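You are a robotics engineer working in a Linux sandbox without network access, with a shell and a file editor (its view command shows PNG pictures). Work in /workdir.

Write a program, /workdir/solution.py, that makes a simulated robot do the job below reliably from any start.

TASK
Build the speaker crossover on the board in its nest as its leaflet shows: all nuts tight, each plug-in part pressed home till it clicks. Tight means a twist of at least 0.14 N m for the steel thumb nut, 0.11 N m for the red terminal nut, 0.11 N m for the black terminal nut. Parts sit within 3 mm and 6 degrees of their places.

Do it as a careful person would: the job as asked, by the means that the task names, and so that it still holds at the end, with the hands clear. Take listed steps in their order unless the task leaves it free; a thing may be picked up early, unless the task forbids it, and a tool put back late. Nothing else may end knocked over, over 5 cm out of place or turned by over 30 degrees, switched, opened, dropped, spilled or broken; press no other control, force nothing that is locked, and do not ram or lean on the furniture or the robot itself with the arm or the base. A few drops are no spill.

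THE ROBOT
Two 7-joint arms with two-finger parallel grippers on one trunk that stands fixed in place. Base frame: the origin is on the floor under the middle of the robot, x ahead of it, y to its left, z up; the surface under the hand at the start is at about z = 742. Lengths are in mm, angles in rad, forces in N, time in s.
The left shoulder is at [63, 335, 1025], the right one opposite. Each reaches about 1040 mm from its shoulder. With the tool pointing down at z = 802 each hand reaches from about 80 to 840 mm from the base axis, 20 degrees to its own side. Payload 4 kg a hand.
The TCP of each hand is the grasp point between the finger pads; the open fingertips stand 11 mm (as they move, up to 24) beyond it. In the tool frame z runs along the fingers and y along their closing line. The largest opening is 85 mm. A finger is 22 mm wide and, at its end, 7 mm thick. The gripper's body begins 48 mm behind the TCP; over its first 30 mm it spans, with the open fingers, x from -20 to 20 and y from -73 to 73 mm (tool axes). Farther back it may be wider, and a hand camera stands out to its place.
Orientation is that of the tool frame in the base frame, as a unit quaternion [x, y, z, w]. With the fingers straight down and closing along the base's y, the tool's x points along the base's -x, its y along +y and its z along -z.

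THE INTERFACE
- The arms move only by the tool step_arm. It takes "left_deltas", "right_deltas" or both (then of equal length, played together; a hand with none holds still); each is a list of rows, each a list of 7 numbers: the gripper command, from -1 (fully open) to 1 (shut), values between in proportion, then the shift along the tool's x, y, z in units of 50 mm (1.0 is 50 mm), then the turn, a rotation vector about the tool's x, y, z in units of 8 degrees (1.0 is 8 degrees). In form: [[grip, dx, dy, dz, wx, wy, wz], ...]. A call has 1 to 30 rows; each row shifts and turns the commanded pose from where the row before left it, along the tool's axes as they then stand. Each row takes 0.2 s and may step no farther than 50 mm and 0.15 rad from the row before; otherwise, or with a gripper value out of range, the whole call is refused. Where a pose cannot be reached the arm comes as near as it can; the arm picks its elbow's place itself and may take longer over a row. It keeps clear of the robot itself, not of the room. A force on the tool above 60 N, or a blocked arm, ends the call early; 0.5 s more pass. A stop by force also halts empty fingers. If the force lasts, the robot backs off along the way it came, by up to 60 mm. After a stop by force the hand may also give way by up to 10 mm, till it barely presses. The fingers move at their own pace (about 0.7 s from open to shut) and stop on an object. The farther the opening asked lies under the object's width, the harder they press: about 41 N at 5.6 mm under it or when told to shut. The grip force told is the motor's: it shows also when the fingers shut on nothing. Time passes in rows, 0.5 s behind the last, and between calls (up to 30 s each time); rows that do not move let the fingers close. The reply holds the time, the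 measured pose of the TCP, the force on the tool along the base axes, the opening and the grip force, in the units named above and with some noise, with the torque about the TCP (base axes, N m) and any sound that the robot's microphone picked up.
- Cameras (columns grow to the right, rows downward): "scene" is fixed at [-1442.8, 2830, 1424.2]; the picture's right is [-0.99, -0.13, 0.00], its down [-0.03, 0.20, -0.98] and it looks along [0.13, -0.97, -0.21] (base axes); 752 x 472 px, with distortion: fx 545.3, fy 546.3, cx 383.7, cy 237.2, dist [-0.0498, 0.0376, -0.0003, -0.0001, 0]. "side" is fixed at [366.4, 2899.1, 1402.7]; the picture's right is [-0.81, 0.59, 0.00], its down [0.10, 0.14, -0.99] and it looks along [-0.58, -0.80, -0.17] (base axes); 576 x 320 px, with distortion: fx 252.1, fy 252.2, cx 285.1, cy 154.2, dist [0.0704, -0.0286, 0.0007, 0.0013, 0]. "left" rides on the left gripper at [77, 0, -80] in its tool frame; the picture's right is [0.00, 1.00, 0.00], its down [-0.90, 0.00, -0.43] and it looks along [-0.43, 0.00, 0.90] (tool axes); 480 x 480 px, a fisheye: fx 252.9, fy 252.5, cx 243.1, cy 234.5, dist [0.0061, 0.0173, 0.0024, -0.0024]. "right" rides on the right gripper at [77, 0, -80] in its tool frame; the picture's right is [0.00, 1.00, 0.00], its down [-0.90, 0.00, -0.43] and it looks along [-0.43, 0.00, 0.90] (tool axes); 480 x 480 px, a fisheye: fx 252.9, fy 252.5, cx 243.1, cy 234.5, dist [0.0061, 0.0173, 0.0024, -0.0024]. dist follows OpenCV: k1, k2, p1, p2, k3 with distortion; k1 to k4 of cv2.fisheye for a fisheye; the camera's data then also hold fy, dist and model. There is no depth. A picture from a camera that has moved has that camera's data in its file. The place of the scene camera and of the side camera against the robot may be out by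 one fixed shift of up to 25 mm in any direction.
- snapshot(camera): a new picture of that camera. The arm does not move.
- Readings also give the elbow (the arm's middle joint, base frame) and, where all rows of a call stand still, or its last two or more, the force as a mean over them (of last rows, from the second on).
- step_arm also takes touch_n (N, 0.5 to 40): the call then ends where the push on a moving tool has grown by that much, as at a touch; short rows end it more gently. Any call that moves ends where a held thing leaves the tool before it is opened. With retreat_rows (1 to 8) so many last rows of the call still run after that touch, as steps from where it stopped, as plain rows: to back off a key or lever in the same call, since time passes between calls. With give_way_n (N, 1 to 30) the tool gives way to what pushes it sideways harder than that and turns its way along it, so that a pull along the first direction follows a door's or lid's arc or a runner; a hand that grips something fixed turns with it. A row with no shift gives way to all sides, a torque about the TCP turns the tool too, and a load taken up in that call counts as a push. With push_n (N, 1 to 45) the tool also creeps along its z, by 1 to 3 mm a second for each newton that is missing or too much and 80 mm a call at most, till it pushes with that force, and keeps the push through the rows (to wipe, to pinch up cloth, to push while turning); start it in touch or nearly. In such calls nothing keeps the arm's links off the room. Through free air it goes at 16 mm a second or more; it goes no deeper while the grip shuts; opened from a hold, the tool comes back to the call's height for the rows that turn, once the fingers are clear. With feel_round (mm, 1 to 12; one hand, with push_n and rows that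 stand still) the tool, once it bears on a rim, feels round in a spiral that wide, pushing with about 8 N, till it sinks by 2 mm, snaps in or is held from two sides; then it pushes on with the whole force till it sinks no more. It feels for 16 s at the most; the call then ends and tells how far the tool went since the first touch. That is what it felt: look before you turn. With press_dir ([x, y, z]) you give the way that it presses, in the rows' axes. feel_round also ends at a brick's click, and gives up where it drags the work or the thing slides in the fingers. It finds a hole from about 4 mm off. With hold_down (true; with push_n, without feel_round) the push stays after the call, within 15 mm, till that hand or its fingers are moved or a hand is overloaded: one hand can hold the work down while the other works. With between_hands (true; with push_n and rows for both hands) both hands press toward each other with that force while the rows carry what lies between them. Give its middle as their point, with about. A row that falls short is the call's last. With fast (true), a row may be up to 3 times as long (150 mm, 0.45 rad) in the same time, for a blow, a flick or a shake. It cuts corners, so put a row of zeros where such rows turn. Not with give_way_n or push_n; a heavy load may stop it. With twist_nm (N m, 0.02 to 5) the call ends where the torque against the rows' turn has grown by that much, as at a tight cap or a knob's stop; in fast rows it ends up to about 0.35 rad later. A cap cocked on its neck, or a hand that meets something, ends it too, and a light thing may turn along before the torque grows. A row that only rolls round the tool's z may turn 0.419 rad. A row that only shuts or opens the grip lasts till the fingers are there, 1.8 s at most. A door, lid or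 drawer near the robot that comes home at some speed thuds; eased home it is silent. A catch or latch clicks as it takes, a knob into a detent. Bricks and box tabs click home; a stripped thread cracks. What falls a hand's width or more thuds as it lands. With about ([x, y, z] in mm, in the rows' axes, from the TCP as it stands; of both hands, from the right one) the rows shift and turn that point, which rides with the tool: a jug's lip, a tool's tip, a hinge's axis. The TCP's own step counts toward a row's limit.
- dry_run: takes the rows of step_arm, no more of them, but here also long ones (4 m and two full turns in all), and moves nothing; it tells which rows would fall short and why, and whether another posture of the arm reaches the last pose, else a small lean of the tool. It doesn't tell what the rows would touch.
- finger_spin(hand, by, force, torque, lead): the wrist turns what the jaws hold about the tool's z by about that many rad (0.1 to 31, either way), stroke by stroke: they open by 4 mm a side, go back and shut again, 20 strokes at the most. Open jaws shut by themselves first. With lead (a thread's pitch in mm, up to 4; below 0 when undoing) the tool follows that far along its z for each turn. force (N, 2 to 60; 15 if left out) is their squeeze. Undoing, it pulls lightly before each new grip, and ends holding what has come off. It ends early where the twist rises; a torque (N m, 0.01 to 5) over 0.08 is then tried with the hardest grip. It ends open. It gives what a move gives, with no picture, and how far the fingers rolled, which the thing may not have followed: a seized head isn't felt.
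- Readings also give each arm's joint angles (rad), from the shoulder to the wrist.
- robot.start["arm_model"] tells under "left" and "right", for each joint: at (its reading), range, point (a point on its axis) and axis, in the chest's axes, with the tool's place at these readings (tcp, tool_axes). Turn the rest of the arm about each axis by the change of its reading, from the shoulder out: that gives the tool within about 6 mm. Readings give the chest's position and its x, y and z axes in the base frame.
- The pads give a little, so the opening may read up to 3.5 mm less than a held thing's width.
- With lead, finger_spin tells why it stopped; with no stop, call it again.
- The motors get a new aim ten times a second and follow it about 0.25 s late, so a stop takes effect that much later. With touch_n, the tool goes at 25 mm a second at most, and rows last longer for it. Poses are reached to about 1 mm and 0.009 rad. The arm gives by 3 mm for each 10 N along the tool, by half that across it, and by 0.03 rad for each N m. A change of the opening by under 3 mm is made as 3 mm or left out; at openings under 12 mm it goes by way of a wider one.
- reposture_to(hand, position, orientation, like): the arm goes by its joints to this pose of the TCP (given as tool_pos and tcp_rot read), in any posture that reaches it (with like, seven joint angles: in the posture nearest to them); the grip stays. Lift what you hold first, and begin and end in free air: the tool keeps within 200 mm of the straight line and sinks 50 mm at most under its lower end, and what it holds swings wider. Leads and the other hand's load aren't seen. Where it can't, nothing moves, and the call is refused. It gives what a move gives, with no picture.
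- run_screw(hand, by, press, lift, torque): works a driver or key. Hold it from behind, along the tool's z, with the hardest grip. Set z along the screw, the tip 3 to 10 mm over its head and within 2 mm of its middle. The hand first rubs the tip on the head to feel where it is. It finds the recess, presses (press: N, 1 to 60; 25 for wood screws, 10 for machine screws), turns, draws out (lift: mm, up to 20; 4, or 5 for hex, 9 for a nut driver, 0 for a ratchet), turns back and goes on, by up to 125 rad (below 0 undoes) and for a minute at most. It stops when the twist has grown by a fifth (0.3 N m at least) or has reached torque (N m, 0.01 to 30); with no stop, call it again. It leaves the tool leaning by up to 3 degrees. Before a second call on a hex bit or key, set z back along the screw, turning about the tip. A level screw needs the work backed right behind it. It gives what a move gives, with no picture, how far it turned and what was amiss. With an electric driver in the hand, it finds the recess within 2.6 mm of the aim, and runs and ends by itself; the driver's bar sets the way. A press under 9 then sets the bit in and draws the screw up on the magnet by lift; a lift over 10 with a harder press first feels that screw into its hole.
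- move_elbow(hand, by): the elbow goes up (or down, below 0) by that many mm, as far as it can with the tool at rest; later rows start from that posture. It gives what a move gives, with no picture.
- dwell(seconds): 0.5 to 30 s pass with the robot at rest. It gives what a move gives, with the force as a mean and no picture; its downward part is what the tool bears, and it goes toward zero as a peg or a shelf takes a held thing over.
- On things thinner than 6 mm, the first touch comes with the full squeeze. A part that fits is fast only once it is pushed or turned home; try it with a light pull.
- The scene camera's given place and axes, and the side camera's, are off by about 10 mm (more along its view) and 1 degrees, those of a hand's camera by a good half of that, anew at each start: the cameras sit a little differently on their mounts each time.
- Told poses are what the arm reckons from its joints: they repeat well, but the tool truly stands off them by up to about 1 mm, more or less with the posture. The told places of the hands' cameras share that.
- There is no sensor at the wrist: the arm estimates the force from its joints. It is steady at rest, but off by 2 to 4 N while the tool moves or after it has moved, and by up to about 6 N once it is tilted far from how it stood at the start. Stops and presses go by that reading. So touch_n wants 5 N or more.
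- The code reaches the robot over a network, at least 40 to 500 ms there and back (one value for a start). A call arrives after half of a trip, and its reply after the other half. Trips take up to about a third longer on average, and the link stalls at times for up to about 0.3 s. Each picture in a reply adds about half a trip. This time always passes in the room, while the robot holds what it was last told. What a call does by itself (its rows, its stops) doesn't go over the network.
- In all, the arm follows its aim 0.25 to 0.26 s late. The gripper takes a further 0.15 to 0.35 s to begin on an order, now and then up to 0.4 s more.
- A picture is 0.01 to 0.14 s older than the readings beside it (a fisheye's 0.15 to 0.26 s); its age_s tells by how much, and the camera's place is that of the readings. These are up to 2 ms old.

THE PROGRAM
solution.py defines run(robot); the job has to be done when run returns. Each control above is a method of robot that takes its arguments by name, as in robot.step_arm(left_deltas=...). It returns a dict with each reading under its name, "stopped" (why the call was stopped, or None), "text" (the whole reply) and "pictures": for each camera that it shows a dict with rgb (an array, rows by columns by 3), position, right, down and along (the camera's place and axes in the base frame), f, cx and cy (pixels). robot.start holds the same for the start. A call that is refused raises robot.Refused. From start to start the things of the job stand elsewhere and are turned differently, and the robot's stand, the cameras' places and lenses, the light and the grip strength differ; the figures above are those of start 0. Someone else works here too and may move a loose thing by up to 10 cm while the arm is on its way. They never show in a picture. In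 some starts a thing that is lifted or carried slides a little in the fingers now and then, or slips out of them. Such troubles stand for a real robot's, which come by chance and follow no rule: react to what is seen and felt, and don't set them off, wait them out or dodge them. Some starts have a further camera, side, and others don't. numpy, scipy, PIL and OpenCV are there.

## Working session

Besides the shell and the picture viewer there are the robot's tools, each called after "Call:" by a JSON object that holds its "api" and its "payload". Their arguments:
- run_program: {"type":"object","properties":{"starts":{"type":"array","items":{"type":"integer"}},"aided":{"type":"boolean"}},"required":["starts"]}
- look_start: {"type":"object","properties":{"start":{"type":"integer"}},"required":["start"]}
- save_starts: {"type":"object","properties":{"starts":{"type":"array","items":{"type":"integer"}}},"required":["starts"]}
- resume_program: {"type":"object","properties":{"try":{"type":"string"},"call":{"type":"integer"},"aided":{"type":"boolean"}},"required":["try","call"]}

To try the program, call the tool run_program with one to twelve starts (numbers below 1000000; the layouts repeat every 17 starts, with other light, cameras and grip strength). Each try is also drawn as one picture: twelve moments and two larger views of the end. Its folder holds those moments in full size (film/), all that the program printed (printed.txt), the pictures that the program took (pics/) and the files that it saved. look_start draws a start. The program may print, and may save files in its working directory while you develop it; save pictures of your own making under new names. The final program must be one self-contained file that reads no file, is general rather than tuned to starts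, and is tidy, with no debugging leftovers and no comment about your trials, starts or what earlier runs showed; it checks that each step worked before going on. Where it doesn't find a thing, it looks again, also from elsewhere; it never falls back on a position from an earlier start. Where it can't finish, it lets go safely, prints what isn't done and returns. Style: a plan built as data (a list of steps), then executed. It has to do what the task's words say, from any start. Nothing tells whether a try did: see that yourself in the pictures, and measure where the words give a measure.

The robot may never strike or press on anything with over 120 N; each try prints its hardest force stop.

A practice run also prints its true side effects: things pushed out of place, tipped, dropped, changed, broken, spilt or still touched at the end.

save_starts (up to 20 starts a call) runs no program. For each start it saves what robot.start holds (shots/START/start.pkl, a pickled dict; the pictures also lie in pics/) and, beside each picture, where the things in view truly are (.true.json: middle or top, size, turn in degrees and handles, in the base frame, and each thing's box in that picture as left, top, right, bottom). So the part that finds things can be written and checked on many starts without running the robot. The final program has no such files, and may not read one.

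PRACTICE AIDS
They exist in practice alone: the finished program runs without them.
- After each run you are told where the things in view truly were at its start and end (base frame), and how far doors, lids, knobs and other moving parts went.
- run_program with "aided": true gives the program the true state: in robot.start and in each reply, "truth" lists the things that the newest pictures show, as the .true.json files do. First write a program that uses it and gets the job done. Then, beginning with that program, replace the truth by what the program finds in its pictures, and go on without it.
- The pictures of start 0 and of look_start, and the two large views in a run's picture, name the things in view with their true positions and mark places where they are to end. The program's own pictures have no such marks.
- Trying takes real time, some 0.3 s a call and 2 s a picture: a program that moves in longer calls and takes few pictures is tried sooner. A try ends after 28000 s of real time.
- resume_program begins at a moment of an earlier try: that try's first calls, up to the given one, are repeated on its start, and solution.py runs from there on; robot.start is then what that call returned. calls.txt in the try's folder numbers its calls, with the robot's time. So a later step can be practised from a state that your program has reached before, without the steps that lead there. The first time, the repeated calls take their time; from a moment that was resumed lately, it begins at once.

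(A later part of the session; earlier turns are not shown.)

Call:
{"api": "run_program", "payload": {"starts": [522,523,524,525,526,527,528,529,530,531,532,533], "aided": true}}

```text
start 522: the program ran to its end; ended at 2631 s after 986 calls; force stops 0; side effects: none; picture: runs/012_start522/film.png
truly, at the start (base frame, mm): large copper coil middle [345.0, -296.0, 753.0], turned 139.0 degrees; white clamp disc middle [740.0, -320.0, 746.0], turned -49.0 degrees; medium copper coil middle [443.0, -237.0, 753.0], turned 30.0 degrees; white clamp disc middle [730.0, -223.0, 746.0], turned 18.0 degrees; small copper coil middle [518.0, -307.0, 751.0], turned -77.0 degrees; white clamp disc middle [664.0, -265.0, 746.0], turned 134.0 degrees; red terminal nut middle [720.0, -390.0, 751.0], turned 14.0 degrees; black terminal nut middle [622.0, -753.0, 751.0], turned -120.0 degrees; steel thumb nut middle [420.0, -404.0, 747.0], turned 95.0 degrees; steel thumb nut middle [611.0, -226.0, 749.0], turned 18.0 degrees; steel thumb nut middle [593.0, -286.0, 749.0], turned 156.0 degrees; red capacitor middle [476.0, -849.0, 753.0], turned -26.0 degrees; yellow capacitor middle [454.0, -695.0, 751.0], turned 24.0 degrees; blue capacitor middle [607.0, -692.0, 749.0], turned 3.0 degrees; blue capacitor middle [384.0, -669.0, 747.0], turned -25.0 degrees; white resistor middle [609.0, -888.0, 746.0], turned -21.0 degrees
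truly, at the end (base frame, mm): large copper coil middle [617.0, -400.0, 773.0], turned 134.0 degrees; white clamp disc middle [617.0, -484.0, 786.0], turned -64.0 degrees; medium copper coil middle [617.0, -485.0, 771.0], turned 25.0 degrees; white clamp disc middle [616.0, -400.0, 790.0], turned 18.0 degrees; small copper coil middle [618.0, -565.0, 769.0], turned -124.0 degrees; white clamp disc middle [617.0, -566.0, 782.0], turned 135.0 degrees; red terminal nut middle [507.0, -373.0, 781.0], turned 19.0 degrees; black terminal nut middle [507.0, -413.0, 781.0], turned -120.0 degrees; steel thumb nut middle [617.0, -565.0, 793.0], turned 92.0 degrees; steel thumb nut middle [617.0, -485.0, 797.0], turned 15.0 degrees; steel thumb nut middle [617.0, -400.0, 801.0], turned 142.0 degrees; red capacitor middle [555.0, -393.0, 775.0], turned -90.0 degrees; yellow capacitor middle [555.0, -457.0, 773.0], turned -90.0 degrees; blue capacitor middle [555.0, -577.0, 771.0], turned -90.0 degrees; blue capacitor middle [555.0, -519.0, 771.0], turned -90.0 degrees; white resistor middle [507.0, -483.0, 777.0], turned -90.0 degrees
All parts are on.

start 523: the program ran to its end; ended at 3081 s after 1181 calls; force stops 0; side effects: none; picture: runs/012_start523/film.png
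truly, at the start (base frame, mm): large copper coil middle [466.0, -248.0, 753.0], turned 62.0 degrees; white clamp disc middle [770.0, -162.0, 746.0], turned 93.0 degrees; medium copper coil middle [793.0, -227.0, 753.0], turned -152.0 degrees; white clamp disc middle [737.0, -435.0, 746.0], turned -27.0 degrees; small copper coil middle [429.0, -396.0, 749.0], turned 73.0 degrees; white clamp disc middle [613.0, -263.0, 746.0], turned -75.0 degrees; red terminal nut middle [492.0, -717.0, 749.0], turned 101.0 degrees; black terminal nut middle [505.0, -833.0, 751.0], turned -107.0 degrees; steel thumb nut middle [776.0, -545.0, 749.0], turned 135.0 degrees; steel thumb nut middle [554.0, -207.0, 749.0], turned -18.0 degrees; steel thumb nut middle [696.0, -253.0, 749.0], turned 12.0 degrees; red capacitor middle [461.0, -485.0, 751.0], turned -18.0 degrees; yellow capacitor middle [568.0, -669.0, 751.0], turned 20.0 degrees; blue capacitor middle [652.0, -817.0, 749.0], turned 107.0 degrees; blue capacitor middle [504.0, -658.0, 749.0], turned -83.0 degrees; white resistor middle [639.0, -689.0, 748.0], turned -31.0 degrees
truly, at the end (base frame, mm): large copper coil middle [667.0, -400.0, 773.0], turned 62.0 degrees; white clamp disc middle [667.0, -485.0, 786.0], turned 90.0 degrees; medium copper coil middle [666.0, -484.0, 771.0], turned -150.0 degrees; white clamp disc middle [667.0, -564.0, 782.0], turned -27.0 degrees; small copper coil middle [667.0, -564.0, 769.0], turned 72.0 degrees; white clamp disc middle [667.0, -399.0, 790.0], turned -76.0 degrees; red terminal nut middle [557.0, -373.0, 781.0], turned 107.0 degrees; black terminal nut middle [557.0, -413.0, 781.0], turned -108.0 degrees; steel thumb nut middle [667.0, -400.0, 801.0], turned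 160.0 degrees; steel thumb nut middle [667.0, -485.0, 797.0], turned -31.0 degrees; steel thumb nut middle [667.0, -565.0, 793.0], turned -27.0 degrees; red capacitor middle [605.0, -393.0, 775.0], turned -90.0 degrees; yellow capacitor middle [605.0, -457.0, 773.0], turned -90.0 degrees; blue capacitor middle [605.0, -577.0, 771.0], turned -90.0 degrees; blue capacitor middle [605.0, -519.0, 771.0], turned -90.0 degrees; white resistor middle [557.0, -483.0, 777.0], turned -90.0 degrees
All parts are on.

start 524: the program ran to its end; ended at 674 s after 204 calls; force stops 0; side effects: none; picture: runs/012_start524/film.png
truly, at the start (base frame, mm): large copper coil middle [377.0, -344.0, 753.0], turned -111.0 degrees; white clamp disc middle [475.0, -229.0, 746.0], turned -126.0 degrees; medium copper coil middle [587.0, -207.0, 753.0], turned 31.0 degrees; white clamp disc middle [588.0, -142.0, 746.0], turned 136.0 degrees; small copper coil middle [832.0, -110.0, 751.0], turned -100.0 degrees; white clamp disc middle [668.0, -231.0, 746.0], turned 179.0 degrees; red terminal nut middle [614.0, -636.0, 751.0], turned -129.0 degrees; black terminal nut middle [566.0, -633.0, 751.0], turned 61.0 degrees; steel thumb nut middle [437.0, -35.0, 747.0], turned 32.0 degrees; steel thumb nut middle [739.0, -99.0, 749.0], turned -143.0 degrees; steel thumb nut middle [511.0, -134.0, 749.0], turned 73.0 degrees; red capacitor middle [377.0, -553.0, 751.0], turned 170.0 degrees; yellow capacitor middle [280.0, -609.0, 749.0], turned 139.0 degrees; blue capacitor middle [495.0, -749.0, 749.0], turned -140.0 degrees; blue capacitor middle [433.0, -527.0, 747.0], turned -176.0 degrees; white resistor middle [333.0, -710.0, 746.0], turned 106.0 degrees
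truly, at the end (base frame, mm): large copper coil middle [616.0, -350.0, 773.0], turned -110.0 degrees; white clamp disc middle [475.0, -229.0, 746.0], turned -126.0 degrees; medium copper coil middle [617.0, -435.0, 771.0], turned 30.0 degrees; white clamp disc middle [588.0, -142.0, 746.0], turned 136.0 degrees; small copper coil middle [832.0, -110.0, 751.0], turned -100.0 degrees; white clamp disc middle [668.0, -231.0, 746.0], turned 179.0 degrees; red terminal nut middle [506.0, -323.0, 781.0], turned -125.0 degrees; black terminal nut middle [506.0, -363.0, 781.0], turned 60.0 degrees; steel thumb nut middle [437.0, -35.0, 747.0], turned 32.0 degrees; steel thumb nut middle [739.0, -99.0, 749.0], turned -143.0 degrees; steel thumb nut middle [511.0, -134.0, 749.0], turned 73.0 degrees; red capacitor middle [377.0, -553.0, 751.0], turned 170.0 degrees; yellow capacitor middle [280.0, -609.0, 749.0], turned 139.0 degrees; blue capacitor middle [495.0, -749.0, 749.0], turned -140.0 degrees; blue capacitor middle [433.0, -527.0, 747.0], turned -176.0 degrees; white resistor middle [333.0, -710.0, 746.0], turned 106.0 degrees
Stopped: the small coil is out of reach
Not done: slide small coil, slide clamp disc, slide clamp disc, slide clamp disc, screw steel thumb nut, screw steel thumb nut, screw steel thumb nut, plug blue capacitor, plug blue capacitor, plug yellow capacitor, plug red capacitor, plug orange HIGH plug, plug green LOW plug, plug pink fuse, plug white resistor, plug white resistor

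start 525: the program ran to its end; ended at 2809 s after 975 calls; force stops 0; side effects: none; picture: runs/012_start525/film.png
truly, at the start (base frame, mm): large copper coil middle [459.0, -218.0, 755.0], turned -47.0 degrees; white clamp disc middle [430.0, -293.0, 744.0], turned 43.0 degrees; medium copper coil middle [686.0, -304.0, 753.0], turned -40.0 degrees; white clamp disc middle [447.0, -496.0, 746.0], turned -153.0 degrees; small copper coil middle [684.0, -198.0, 751.0], turned -75.0 degrees; white clamp disc middle [721.0, -367.0, 746.0], turned 13.0 degrees; red terminal nut middle [376.0, -727.0, 749.0], turned 41.0 degrees; black terminal nut middle [742.0, -460.0, 751.0], turned 10.0 degrees; steel thumb nut middle [748.0, -225.0, 749.0], turned -71.0 degrees; steel thumb nut middle [556.0, -290.0, 749.0], turned -77.0 degrees; steel thumb nut middle [737.0, -416.0, 749.0], turned 144.0 degrees; red capacitor middle [593.0, -724.0, 753.0], turned -125.0 degrees; yellow capacitor middle [498.0, -687.0, 751.0], turned 136.0 degrees; blue capacitor middle [392.0, -608.0, 747.0], turned -36.0 degrees; blue capacitor middle [569.0, -860.0, 748.0], turned -99.0 degrees; white resistor middle [738.0, -527.0, 748.0], turned 41.0 degrees
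truly, at the end (base frame, mm): large copper coil middle [617.0, -401.0, 773.0], turned -43.0 degrees; white clamp disc middle [616.0, -565.0, 782.0], turned 43.0 degrees; medium copper coil middle [617.0, -486.0, 771.0], turned -39.0 degrees; white clamp disc middle [616.0, -486.0, 786.0], turned -153.0 degrees; small copper coil middle [617.0, -566.0, 769.0], turned -76.0 degrees; white clamp disc middle [616.0, -401.0, 790.0], turned 5.0 degrees; red terminal nut middle [507.0, -373.0, 781.0], turned 42.0 degrees; black terminal nut middle [507.0, -413.0, 781.0], turned 41.0 degrees; steel thumb nut middle [617.0, -400.0, 801.0], turned -79.0 degrees; steel thumb nut middle [617.0, -565.0, 793.0], turned -79.0 degrees; steel thumb nut middle [617.0, -485.0, 797.0], turned 103.0 degrees; red capacitor middle [555.0, -393.0, 775.0], turned -90.0 degrees; yellow capacitor middle [555.0, -457.0, 773.0], turned -90.0 degrees; blue capacitor middle [555.0, -519.0, 771.0], turned -90.0 degrees; blue capacitor middle [555.0, -577.0, 771.0], turned -90.0 degrees; white resistor middle [507.0, -483.0, 777.0], turned -90.0 degrees
All parts are on.

start 526: the program ran to its end; ended at 870 s after 494 calls; force stops 0; side effects: none; picture: runs/012_start526/film.png
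truly, at the start (base frame, mm): large copper coil middle [725.0, -362.0, 755.0], turned 62.0 degrees; white clamp disc middle [635.0, -241.0, 746.0], turned -30.0 degrees; medium copper coil middle [377.0, -457.0, 751.0], turned 57.0 degrees; white clamp disc middle [747.0, -134.0, 746.0], turned 115.0 degrees; small copper coil middle [548.0, -241.0, 751.0], turned -68.0 degrees; white clamp disc middle [371.0, -187.0, 744.0], turned -49.0 degrees; red terminal nut middle [521.0, -670.0, 751.0], turned -172.0 degrees; black terminal nut middle [359.0, -693.0, 749.0], turned 13.0 degrees; steel thumb nut middle [666.0, -136.0, 749.0], turned -35.0 degrees; steel thumb nut middle [675.0, -194.0, 749.0], turned 107.0 degrees; steel thumb nut middle [486.0, -213.0, 749.0], turned 51.0 degrees; red capacitor middle [412.0, -604.0, 751.0], turned 21.0 degrees; yellow capacitor middle [668.0, -669.0, 751.0], turned 71.0 degrees; blue capacitor middle [706.0, -529.0, 749.0], turned -15.0 degrees; blue capacitor middle [484.0, -725.0, 749.0], turned -65.0 degrees; white resistor middle [542.0, -609.0, 748.0], turned 12.0 degrees
truly, at the end (base frame, mm): large copper coil middle [725.0, -362.0, 755.0], turned 62.0 degrees; white clamp disc middle [635.0, -241.0, 746.0], turned -30.0 degrees; medium copper coil middle [377.0, -457.0, 751.0], turned 57.0 degrees; white clamp disc middle [747.0, -134.0, 746.0], turned 115.0 degrees; small copper coil middle [548.0, -241.0, 751.0], turned -68.0 degrees; white clamp disc middle [371.0, -187.0, 744.0], turned -49.0 degrees; red terminal nut middle [521.0, -670.0, 751.0], turned -172.0 degrees; black terminal nut middle [509.0, -379.0, 771.0], turned -62.0 degrees; steel thumb nut middle [666.0, -136.0, 749.0], turned -35.0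 degrees; steel thumb nut middle [675.0, -194.0, 749.0], turned 107.0 degrees; steel thumb nut middle [486.0, -213.0, 749.0], turned 51.0 degrees; red capacitor middle [412.0, -604.0, 751.0], turned 21.0 degrees; yellow capacitor middle [668.0, -669.0, 751.0], turned 71.0 degrees; blue capacitor middle [706.0, -529.0, 749.0], turned -15.0 degrees; blue capacitor middle [484.0, -725.0, 749.0], turned -65.0 degrees; white resistor middle [542.0, -609.0, 748.0], turned 12.0 degrees
Stopped: the black terminal nut is not to be found
Not done: screw black terminal nut, screw red terminal nut, slide large coil, slide medium coil, slide small coil, slide clamp disc, slide clamp disc, slide clamp disc, screw steel thumb nut, screw steel thumb nut, screw steel thumb nut, plug blue capacitor, plug blue capacitor, plug yellow capacitor, plug red capacitor, plug orange HIGH plug, plug green LOW plug, plug pink fuse, plug white resistor, plug white resistor

start 527: the program ran to its end; ended at 2730 s after 1084 calls; force stops 0; side effects: xo high on the floor; picture: runs/012_start527/film.png
truly, at the start (base frame, mm): large copper coil middle [528.0, -178.0, 755.0], turned -149.0 degrees; white clamp disc middle [746.0, -264.0, 746.0], turned 53.0 degrees; medium copper coil middle [373.0, -458.0, 751.0], turned -56.0 degrees; white clamp disc middle [589.0, -258.0, 746.0], turned -65.0 degrees; small copper coil middle [718.0, -324.0, 751.0], turned -131.0 degrees; white clamp disc middle [648.0, -133.0, 746.0], turned 146.0 degrees; red terminal nut middle [405.0, -826.0, 749.0], turned -164.0 degrees; black terminal nut middle [439.0, -474.0, 749.0], turned 111.0 degrees; steel thumb nut middle [707.0, -483.0, 749.0], turned -105.0 degrees; steel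 thumb nut middle [338.0, -203.0, 747.0], turned 85.0 degrees; steel thumb nut middle [644.0, -211.0, 749.0], turned -107.0 degrees; red capacitor middle [492.0, -768.0, 753.0], turned 136.0 degrees; yellow capacitor middle [371.0, -763.0, 749.0], turned -121.0 degrees; blue capacitor middle [713.0, -568.0, 749.0], turned 95.0 degrees; blue capacitor middle [641.0, -690.0, 749.0], turned -133.0 degrees; white resistor middle [425.0, -293.0, 746.0], turned -168.0 degrees
truly, at the end (base frame, mm): large copper coil middle [617.0, -350.0, 773.0], turned -151.0 degrees; white clamp disc middle [617.0, -514.0, 782.0], turned 53.0 degrees; medium copper coil middle [618.0, -434.0, 771.0], turned -57.0 degrees; white clamp disc middle [617.0, -349.0, 790.0], turned -21.0 degrees; small copper coil middle [617.0, -515.0, 769.0], turned -102.0 degrees; white clamp disc middle [616.0, -435.0, 786.0], turned 146.0 degrees; red terminal nut middle [507.0, -323.0, 781.0], turned 108.0 degrees; black terminal nut middle [507.0, -363.0, 781.0], turned 109.0 degrees; steel thumb nut middle [617.0, -514.0, 793.0], turned -116.0 degrees; steel thumb nut middle [617.0, -434.0, 797.0], turned 71.0 degrees; steel thumb nut middle [617.0, -349.0, 801.0], turned -118.0 degrees; red capacitor middle [555.0, -343.0, 775.0], turned -90.0 degrees; yellow capacitor middle [555.0, -407.0, 773.0], turned -90.0 degrees; blue capacitor middle [555.0, -469.0, 771.0], turned -90.0 degrees; blue capacitor middle [555.0, -527.0, 771.0], turned -90.0 degrees; white resistor middle [425.0, -293.0, 746.0], turned -168.0 degrees
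Stopped: the orange HIGH plug is not to be found
Not done: plug orange HIGH plug, plug green LOW plug, plug pink fuse, plug white resistor, plug white resistor

start 528: the program ran to its end; ended at 2706 s after 1066 calls; force stops 0; side effects: none; picture: runs/012_start528/film.png
truly, at the start (base frame, mm): large copper coil middle [396.0, -102.0, 753.0], turned -78.0 degrees; white clamp disc middle [367.0, -310.0, 744.0], turned -42.0 degrees; medium copper coil middle [580.0, -198.0, 753.0], turned -134.0 degrees; white clamp disc middle [657.0, -252.0, 746.0], turned 169.0 degrees; small copper coil middle [716.0, -482.0, 751.0], turned 150.0 degrees; white clamp disc middle [646.0, -105.0, 746.0], turned -46.0 degrees; red terminal nut middle [305.0, -762.0, 749.0], turned -160.0 degrees; black terminal nut middle [704.0, -613.0, 751.0], turned 0.0 degrees; steel thumb nut middle [715.0, -109.0, 749.0], turned 140.0 degrees; steel thumb nut middle [776.0, -100.0, 749.0], turned 159.0 degrees; steel thumb nut middle [524.0, -105.0, 749.0], turned -140.0 degrees; red capacitor middle [437.0, -379.0, 752.0], turned 91.0 degrees; yellow capacitor middle [499.0, -730.0, 751.0], turned -75.0 degrees; blue capacitor middle [538.0, -631.0, 749.0], turned 99.0 degrees; blue capacitor middle [633.0, -647.0, 749.0], turned 41.0 degrees; white resistor middle [434.0, -671.0, 746.0], turned 13.0 degrees
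truly, at the end (base frame, mm): large copper coil middle [617.0, -350.0, 773.0], turned -79.0 degrees; white clamp disc middle [617.0, -350.0, 790.0], turned -42.0 degrees; medium copper coil middle [617.0, -435.0, 771.0], turned -134.0 degrees; white clamp disc middle [617.0, -435.0, 786.0], turned 169.0 degrees; small copper coil middle [617.0, -516.0, 769.0], turned 151.0 degrees; white clamp disc middle [617.0, -516.0, 782.0], turned -47.0 degrees; red terminal nut middle [507.0, -323.0, 781.0], turned 38.0 degrees; black terminal nut middle [507.0, -363.0, 781.0], turned 0.0 degrees; steel thumb nut middle [617.0, -435.0, 797.0], turned 139.0 degrees; steel thumb nut middle [617.0, -515.0, 793.0], turned 12.0 degrees; steel thumb nut middle [617.0, -350.0, 801.0], turned -154.0 degrees; red capacitor middle [555.0, -343.0, 775.0], turned -90.0 degrees; yellow capacitor middle [555.0, -407.0, 773.0], turned -90.0 degrees; blue capacitor middle [555.0, -469.0, 771.0], turned -90.0 degrees; blue capacitor middle [555.0, -527.0, 771.0], turned -90.0 degrees; white resistor middle [507.0, -433.0, 777.0], turned -90.0 degrees
All parts are on.

start 529: the program ran to its end; ended at 2414 s after 853 calls; force stops 0; side effects: none; picture: runs/012_start529/film.png
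truly, at the start (base frame, mm): large copper coil middle [720.0, -294.0, 755.0], turned 162.0 degrees; white clamp disc middle [478.0, -170.0, 746.0], turned -52.0 degrees; medium copper coil middle [544.0, -103.0, 753.0], turned -99.0 degrees; white clamp disc middle [666.0, -198.0, 746.0], turned 173.0 degrees; small copper coil middle [436.0, -470.0, 750.0], turned 140.0 degrees; white clamp disc middle [664.0, -91.0, 746.0], turned 86.0 degrees; red terminal nut middle [734.0, -624.0, 751.0], turned 11.0 degrees; black terminal nut middle [360.0, -455.0, 749.0], turned -14.0 degrees; steel thumb nut middle [367.0, -323.0, 747.0], turned -125.0 degrees; steel thumb nut middle [380.0, -211.0, 747.0], turned -1.0 degrees; steel thumb nut middle [622.0, -208.0, 749.0], turned 170.0 degrees; red capacitor middle [656.0, -779.0, 753.0], turned 82.0 degrees; yellow capacitor middle [543.0, -620.0, 751.0], turned -69.0 degrees; blue capacitor middle [603.0, -673.0, 749.0], turned -161.0 degrees; blue capacitor middle [352.0, -568.0, 747.0], turned -30.0 degrees; white resistor middle [496.0, -748.0, 748.0], turned -119.0 degrees
truly, at the end (base frame, mm): large copper coil middle [617.0, -351.0, 773.0], turned 161.0 degrees; white clamp disc middle [617.0, -351.0, 790.0], turned -52.0 degrees; medium copper coil middle [617.0, -436.0, 771.0], turned -99.0 degrees; white clamp disc middle [617.0, -436.0, 786.0], turned 172.0 degrees; small copper coil middle [617.0, -516.0, 769.0], turned 136.0 degrees; white clamp disc middle [617.0, -516.0, 782.0], turned 86.0 degrees; red terminal nut middle [507.0, -323.0, 781.0], turned 55.0 degrees; black terminal nut middle [507.0, -363.0, 781.0], turned -14.0 degrees; steel thumb nut middle [617.0, -515.0, 793.0], turned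 -130.0 degrees; steel thumb nut middle [617.0, -435.0, 797.0], turned -4.0 degrees; steel thumb nut middle [617.0, -350.0, 801.0], turned 157.0 degrees; red capacitor middle [555.0, -343.0, 775.0], turned -90.0 degrees; yellow capacitor middle [555.0, -407.0, 773.0], turned -90.0 degrees; blue capacitor middle [555.0, -527.0, 771.0], turned -90.0 degrees; blue capacitor middle [555.0, -469.0, 771.0], turned -90.0 degrees; white resistor middle [496.0, -748.0, 748.0], turned -119.0 degrees
Stopped: the orange HIGH plug is not home
Not done: plug orange HIGH plug, plug green LOW plug, plug pink fuse, plug white resistor, plug white resistor

start 530: the program ran to its end; ended at 2572 s after 948 calls; force stops 0; side effects: none; picture: runs/012_start530/film.png
truly, at the start (base frame, mm): large copper coil middle [706.0, -148.0, 755.0], turned 158.0 degrees; white clamp disc middle [332.0, -120.0, 744.0], turned -88.0 degrees; medium copper coil middle [343.0, -441.0, 751.0], turned -162.0 degrees; white clamp disc middle [730.0, -333.0, 746.0], turned 15.0 degrees; small copper coil middle [416.0, -415.0, 749.0], turned 41.0 degrees; white clamp disc middle [496.0, -179.0, 746.0], turned 156.0 degrees; red terminal nut middle [457.0, -815.0, 749.0], turned -170.0 degrees; black terminal nut middle [537.0, -789.0, 751.0], turned -135.0 degrees; steel thumb nut middle [695.0, -257.0, 749.0], turned 140.0 degrees; steel thumb nut middle [729.0, -401.0, 749.0], turned 172.0 degrees; steel thumb nut middle [748.0, -462.0, 749.0], turned 160.0 degrees; red capacitor middle [360.0, -575.0, 751.0], turned -5.0 degrees; yellow capacitor middle [715.0, -695.0, 751.0], turned -53.0 degrees; blue capacitor middle [630.0, -831.0, 747.0], turned 77.0 degrees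; blue capacitor middle [659.0, -619.0, 749.0], turned -47.0 degrees; white resistor middle [596.0, -681.0, 748.0], turned 1.0 degrees
truly, at the end (base frame, mm): large copper coil middle [616.0, -350.0, 773.0], turned 158.0 degrees; white clamp disc middle [615.0, -516.0, 782.0], turned -88.0 degrees; medium copper coil middle [615.0, -435.0, 771.0], turned -163.0 degrees; white clamp disc middle [615.0, -350.0, 790.0], turned -14.0 degrees; small copper coil middle [615.0, -516.0, 769.0], turned 43.0 degrees; white clamp disc middle [615.0, -436.0, 786.0], turned 156.0 degrees; red terminal nut middle [505.0, -324.0, 781.0], turned -170.0 degrees; black terminal nut middle [505.0, -364.0, 781.0], turned -136.0 degrees; steel thumb nut middle [616.0, -435.0, 797.0], turned 134.0 degrees; steel thumb nut middle [616.0, -515.0, 793.0], turned 170.0 degrees; steel thumb nut middle [615.0, -350.0, 801.0], turned 2.0 degrees; red capacitor middle [553.0, -344.0, 775.0], turned -90.0 degrees; yellow capacitor middle [553.0, -408.0, 773.0], turned -90.0 degrees; blue capacitor middle [554.0, -528.0, 771.0], turned -90.0 degrees; blue capacitor middle [554.0, -470.0, 771.0], turned -90.0 degrees; white resistor middle [505.0, -401.0, 777.0], turned -90.0 degrees
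All parts are on.

start 531: the program ran to its end; ended at 2457 s after 998 calls; force stops 0; side effects: none; picture: runs/012_start531/film.png
truly, at the start (base frame, mm): large copper coil middle [400.0, -441.0, 753.0], turned -126.0 degrees; white clamp disc middle [738.0, -142.0, 746.0], turned -66.0 degrees; medium copper coil middle [267.0, -155.0, 751.0], turned 5.0 degrees; white clamp disc middle [382.0, -127.0, 744.0], turned -32.0 degrees; small copper coil middle [536.0, -208.0, 751.0], turned -27.0 degrees; white clamp disc middle [798.0, -160.0, 746.0], turned -177.0 degrees; red terminal nut middle [409.0, -236.0, 749.0], turned 107.0 degrees; black terminal nut middle [432.0, -516.0, 749.0], turned -35.0 degrees; steel thumb nut middle [710.0, -325.0, 749.0], turned 168.0 degrees; steel thumb nut middle [842.0, -171.0, 749.0], turned -122.0 degrees; steel thumb nut middle [596.0, -259.0, 749.0], turned -88.0 degrees; red capacitor middle [568.0, -602.0, 753.0], turned -176.0 degrees; yellow capacitor middle [320.0, -772.0, 749.0], turned -105.0 degrees; blue capacitor middle [611.0, -653.0, 749.0], turned -7.0 degrees; blue capacitor middle [711.0, -590.0, 749.0], turned -39.0 degrees; white resistor middle [472.0, -814.0, 746.0], turned 95.0 degrees
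truly, at the end (base frame, mm): large copper coil middle [616.0, -349.0, 773.0], turned -123.0 degrees; white clamp disc middle [616.0, -349.0, 790.0], turned -65.0 degrees; medium copper coil middle [616.0, -434.0, 771.0], turned -1.0 degrees; white clamp disc middle [616.0, -434.0, 786.0], turned -34.0 degrees; small copper coil middle [616.0, -515.0, 769.0], turned -26.0 degrees; white clamp disc middle [616.0, -514.0, 782.0], turned -177.0 degrees; red terminal nut middle [506.0, -323.0, 781.0], turned 112.0 degrees; black terminal nut middle [506.0, -363.0, 781.0], turned -34.0 degrees; steel thumb nut middle [616.0, -515.0, 793.0], turned 157.0 degrees; steel thumb nut middle [616.0, -350.0, 801.0], turned -127.0 degrees; steel thumb nut middle [616.0, -435.0, 797.0], turned -55.0 degrees; red capacitor middle [554.0, -343.0, 775.0], turned -90.0 degrees; yellow capacitor middle [554.0, -407.0, 773.0], turned -90.0 degrees; blue capacitor middle [554.0, -469.0, 771.0], turned -90.0 degrees; blue capacitor middle [554.0, -527.0, 771.0], turned -90.0 degrees; white resistor middle [506.0, -400.0, 777.0], turned -90.0 degrees
All parts are on.

start 532: the program ran to its end; ended at 2511 s after 1045 calls; force stops 0; side effects: none; picture: runs/012_start532/film.png
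truly, at the start (base frame, mm): large copper coil middle [298.0, -370.0, 753.0], turned -97.0 degrees; white clamp disc middle [863.0, -237.0, 746.0], turned -36.0 degrees; medium copper coil middle [421.0, -456.0, 751.0], turned 38.0 degrees; white clamp disc middle [741.0, -315.0, 746.0], turned 106.0 degrees; small copper coil middle [712.0, -382.0, 751.0], turned 162.0 degrees; white clamp disc middle [591.0, -168.0, 746.0], turned -158.0 degrees; red terminal nut middle [436.0, -709.0, 749.0], turned -108.0 degrees; black terminal nut middle [514.0, -814.0, 751.0], turned -87.0 degrees; steel thumb nut middle [426.0, -223.0, 747.0], turned -122.0 degrees; steel thumb nut middle [681.0, -266.0, 749.0], turned -153.0 degrees; steel thumb nut middle [779.0, -224.0, 749.0], turned 14.0 degrees; red capacitor middle [350.0, -470.0, 751.0], turned 95.0 degrees; yellow capacitor middle [356.0, -641.0, 749.0], turned 22.0 degrees; blue capacitor middle [708.0, -537.0, 749.0], turned 127.0 degrees; blue capacitor middle [590.0, -809.0, 749.0], turned 134.0 degrees; white resistor middle [598.0, -705.0, 748.0], turned -52.0 degrees
truly, at the end (base frame, mm): large copper coil middle [617.0, -400.0, 773.0], turned -92.0 degrees; white clamp disc middle [616.0, -485.0, 786.0], turned -35.0 degrees; medium copper coil middle [616.0, -484.0, 771.0], turned 37.0 degrees; white clamp disc middle [616.0, -565.0, 782.0], turned 105.0 degrees; small copper coil middle [617.0, -566.0, 769.0], turned -170.0 degrees; white clamp disc middle [616.0, -400.0, 790.0], turned -158.0 degrees; red terminal nut middle [506.0, -373.0, 781.0], turned -104.0 degrees; black terminal nut middle [506.0, -413.0, 781.0], turned -86.0 degrees; steel thumb nut middle [616.0, -565.0, 793.0],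 turned -126.0 degrees; steel thumb nut middle [616.0, -485.0, 797.0], turned -163.0 degrees; steel thumb nut middle [616.0, -400.0, 801.0], turned 12.0 degrees; red capacitor middle [554.0, -393.0, 775.0], turned -90.0 degrees; yellow capacitor middle [554.0, -457.0, 773.0], turned -90.0 degrees; blue capacitor middle [554.0, -577.0, 771.0], turned -90.0 degrees; blue capacitor middle [554.0, -519.0, 771.0], turned -90.0 degrees; white resistor middle [506.0, -483.0, 777.0], turned -90.0 degrees
All parts are on.

start 533: the program ran to its end; ended at 2774 s after 1039 calls; force stops 0; side effects: none; picture: runs/012_start533/film.png
truly, at the start (base frame, mm): large copper coil middle [342.0, -279.0, 753.0], turned 133.0 degrees; white clamp disc middle [551.0, -248.0, 746.0], turned 37.0 degrees; medium copper coil middle [374.0, -450.0, 751.0], turned 134.0 degrees; white clamp disc middle [709.0, -424.0, 746.0], turned -144.0 degrees; small copper coil middle [451.0, -265.0, 751.0], turned 121.0 degrees; white clamp disc middle [608.0, -244.0, 746.0], turned 155.0 degrees; red terminal nut middle [717.0, -513.0, 751.0], turned 148.0 degrees; black terminal nut middle [537.0, -622.0, 751.0], turned -73.0 degrees; steel thumb nut middle [653.0, -147.0, 749.0], turned 152.0 degrees; steel thumb nut middle [815.0, -164.0, 749.0], turned 174.0 degrees; steel thumb nut middle [489.0, -205.0, 749.0], turned 26.0 degrees; red capacitor middle [563.0, -844.0, 751.0], turned -128.0 degrees; yellow capacitor middle [396.0, -526.0, 749.0], turned -154.0 degrees; blue capacitor middle [327.0, -548.0, 747.0], turned 82.0 degrees; blue capacitor middle [387.0, -632.0, 747.0], turned 130.0 degrees; white resistor middle [646.0, -632.0, 748.0], turned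 69.0 degrees
truly, at the end (base frame, mm): large copper coil middle [618.0, -351.0, 773.0], turned 138.0 degrees; white clamp disc middle [617.0, -516.0, 782.0], turned 13.0 degrees; medium copper coil middle [617.0, -436.0, 771.0], turned 134.0 degrees; white clamp disc middle [617.0, -351.0, 790.0], turned 7.0 degrees; small copper coil middle [616.0, -516.0, 769.0], turned 128.0 degrees; white clamp disc middle [616.0, -436.0, 786.0], turned 155.0 degrees; red terminal nut middle [507.0, -324.0, 781.0], turned -61.0 degrees; black terminal nut middle [507.0, -364.0, 781.0], turned -72.0 degrees; steel thumb nut middle [617.0, -516.0, 793.0], turned 149.0 degrees; steel thumb nut middle [617.0, -351.0, 801.0], turned 168.0 degrees; steel thumb nut middle [617.0, -436.0, 797.0], turned 22.0 degrees; red capacitor middle [555.0, -344.0, 775.0], turned -90.0 degrees; yellow capacitor middle [555.0, -408.0, 773.0], turned -90.0 degrees; blue capacitor middle [555.0, -528.0, 771.0], turned -90.0 degrees; blue capacitor middle [555.0, -470.0, 771.0], turned -90.0 degrees; white resistor middle [507.0, -434.0, 777.0], turned -90.0 degrees
All parts are on.
```

```bash
cd /workdir; ls; ls runs | tail -30; wc -l src/*
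```

```text
__pycache__
dev
pics
runs
shots
solution.py
src
start0
tmp
010_start323
010_start340
010_start357
010_start374
010_start391
010_start408
011_start510
011_start511
011_start512
011_start513
011_start514
011_start515
011_start516
011_start517
011_start518
011_start519
011_start520
011_start521
012_start522
012_start523
012_start524
012_start525
012_start526
012_start527
012_start528
012_start529
012_start530
012_start531
012_start532
012_start533
  288 src/10_head.py
  230 src/20_view.py
  217 src/30_parts.py
  218 src/50_arm.py
  277 src/55_bench.py
  362 src/70_job.py
 1592 total
```

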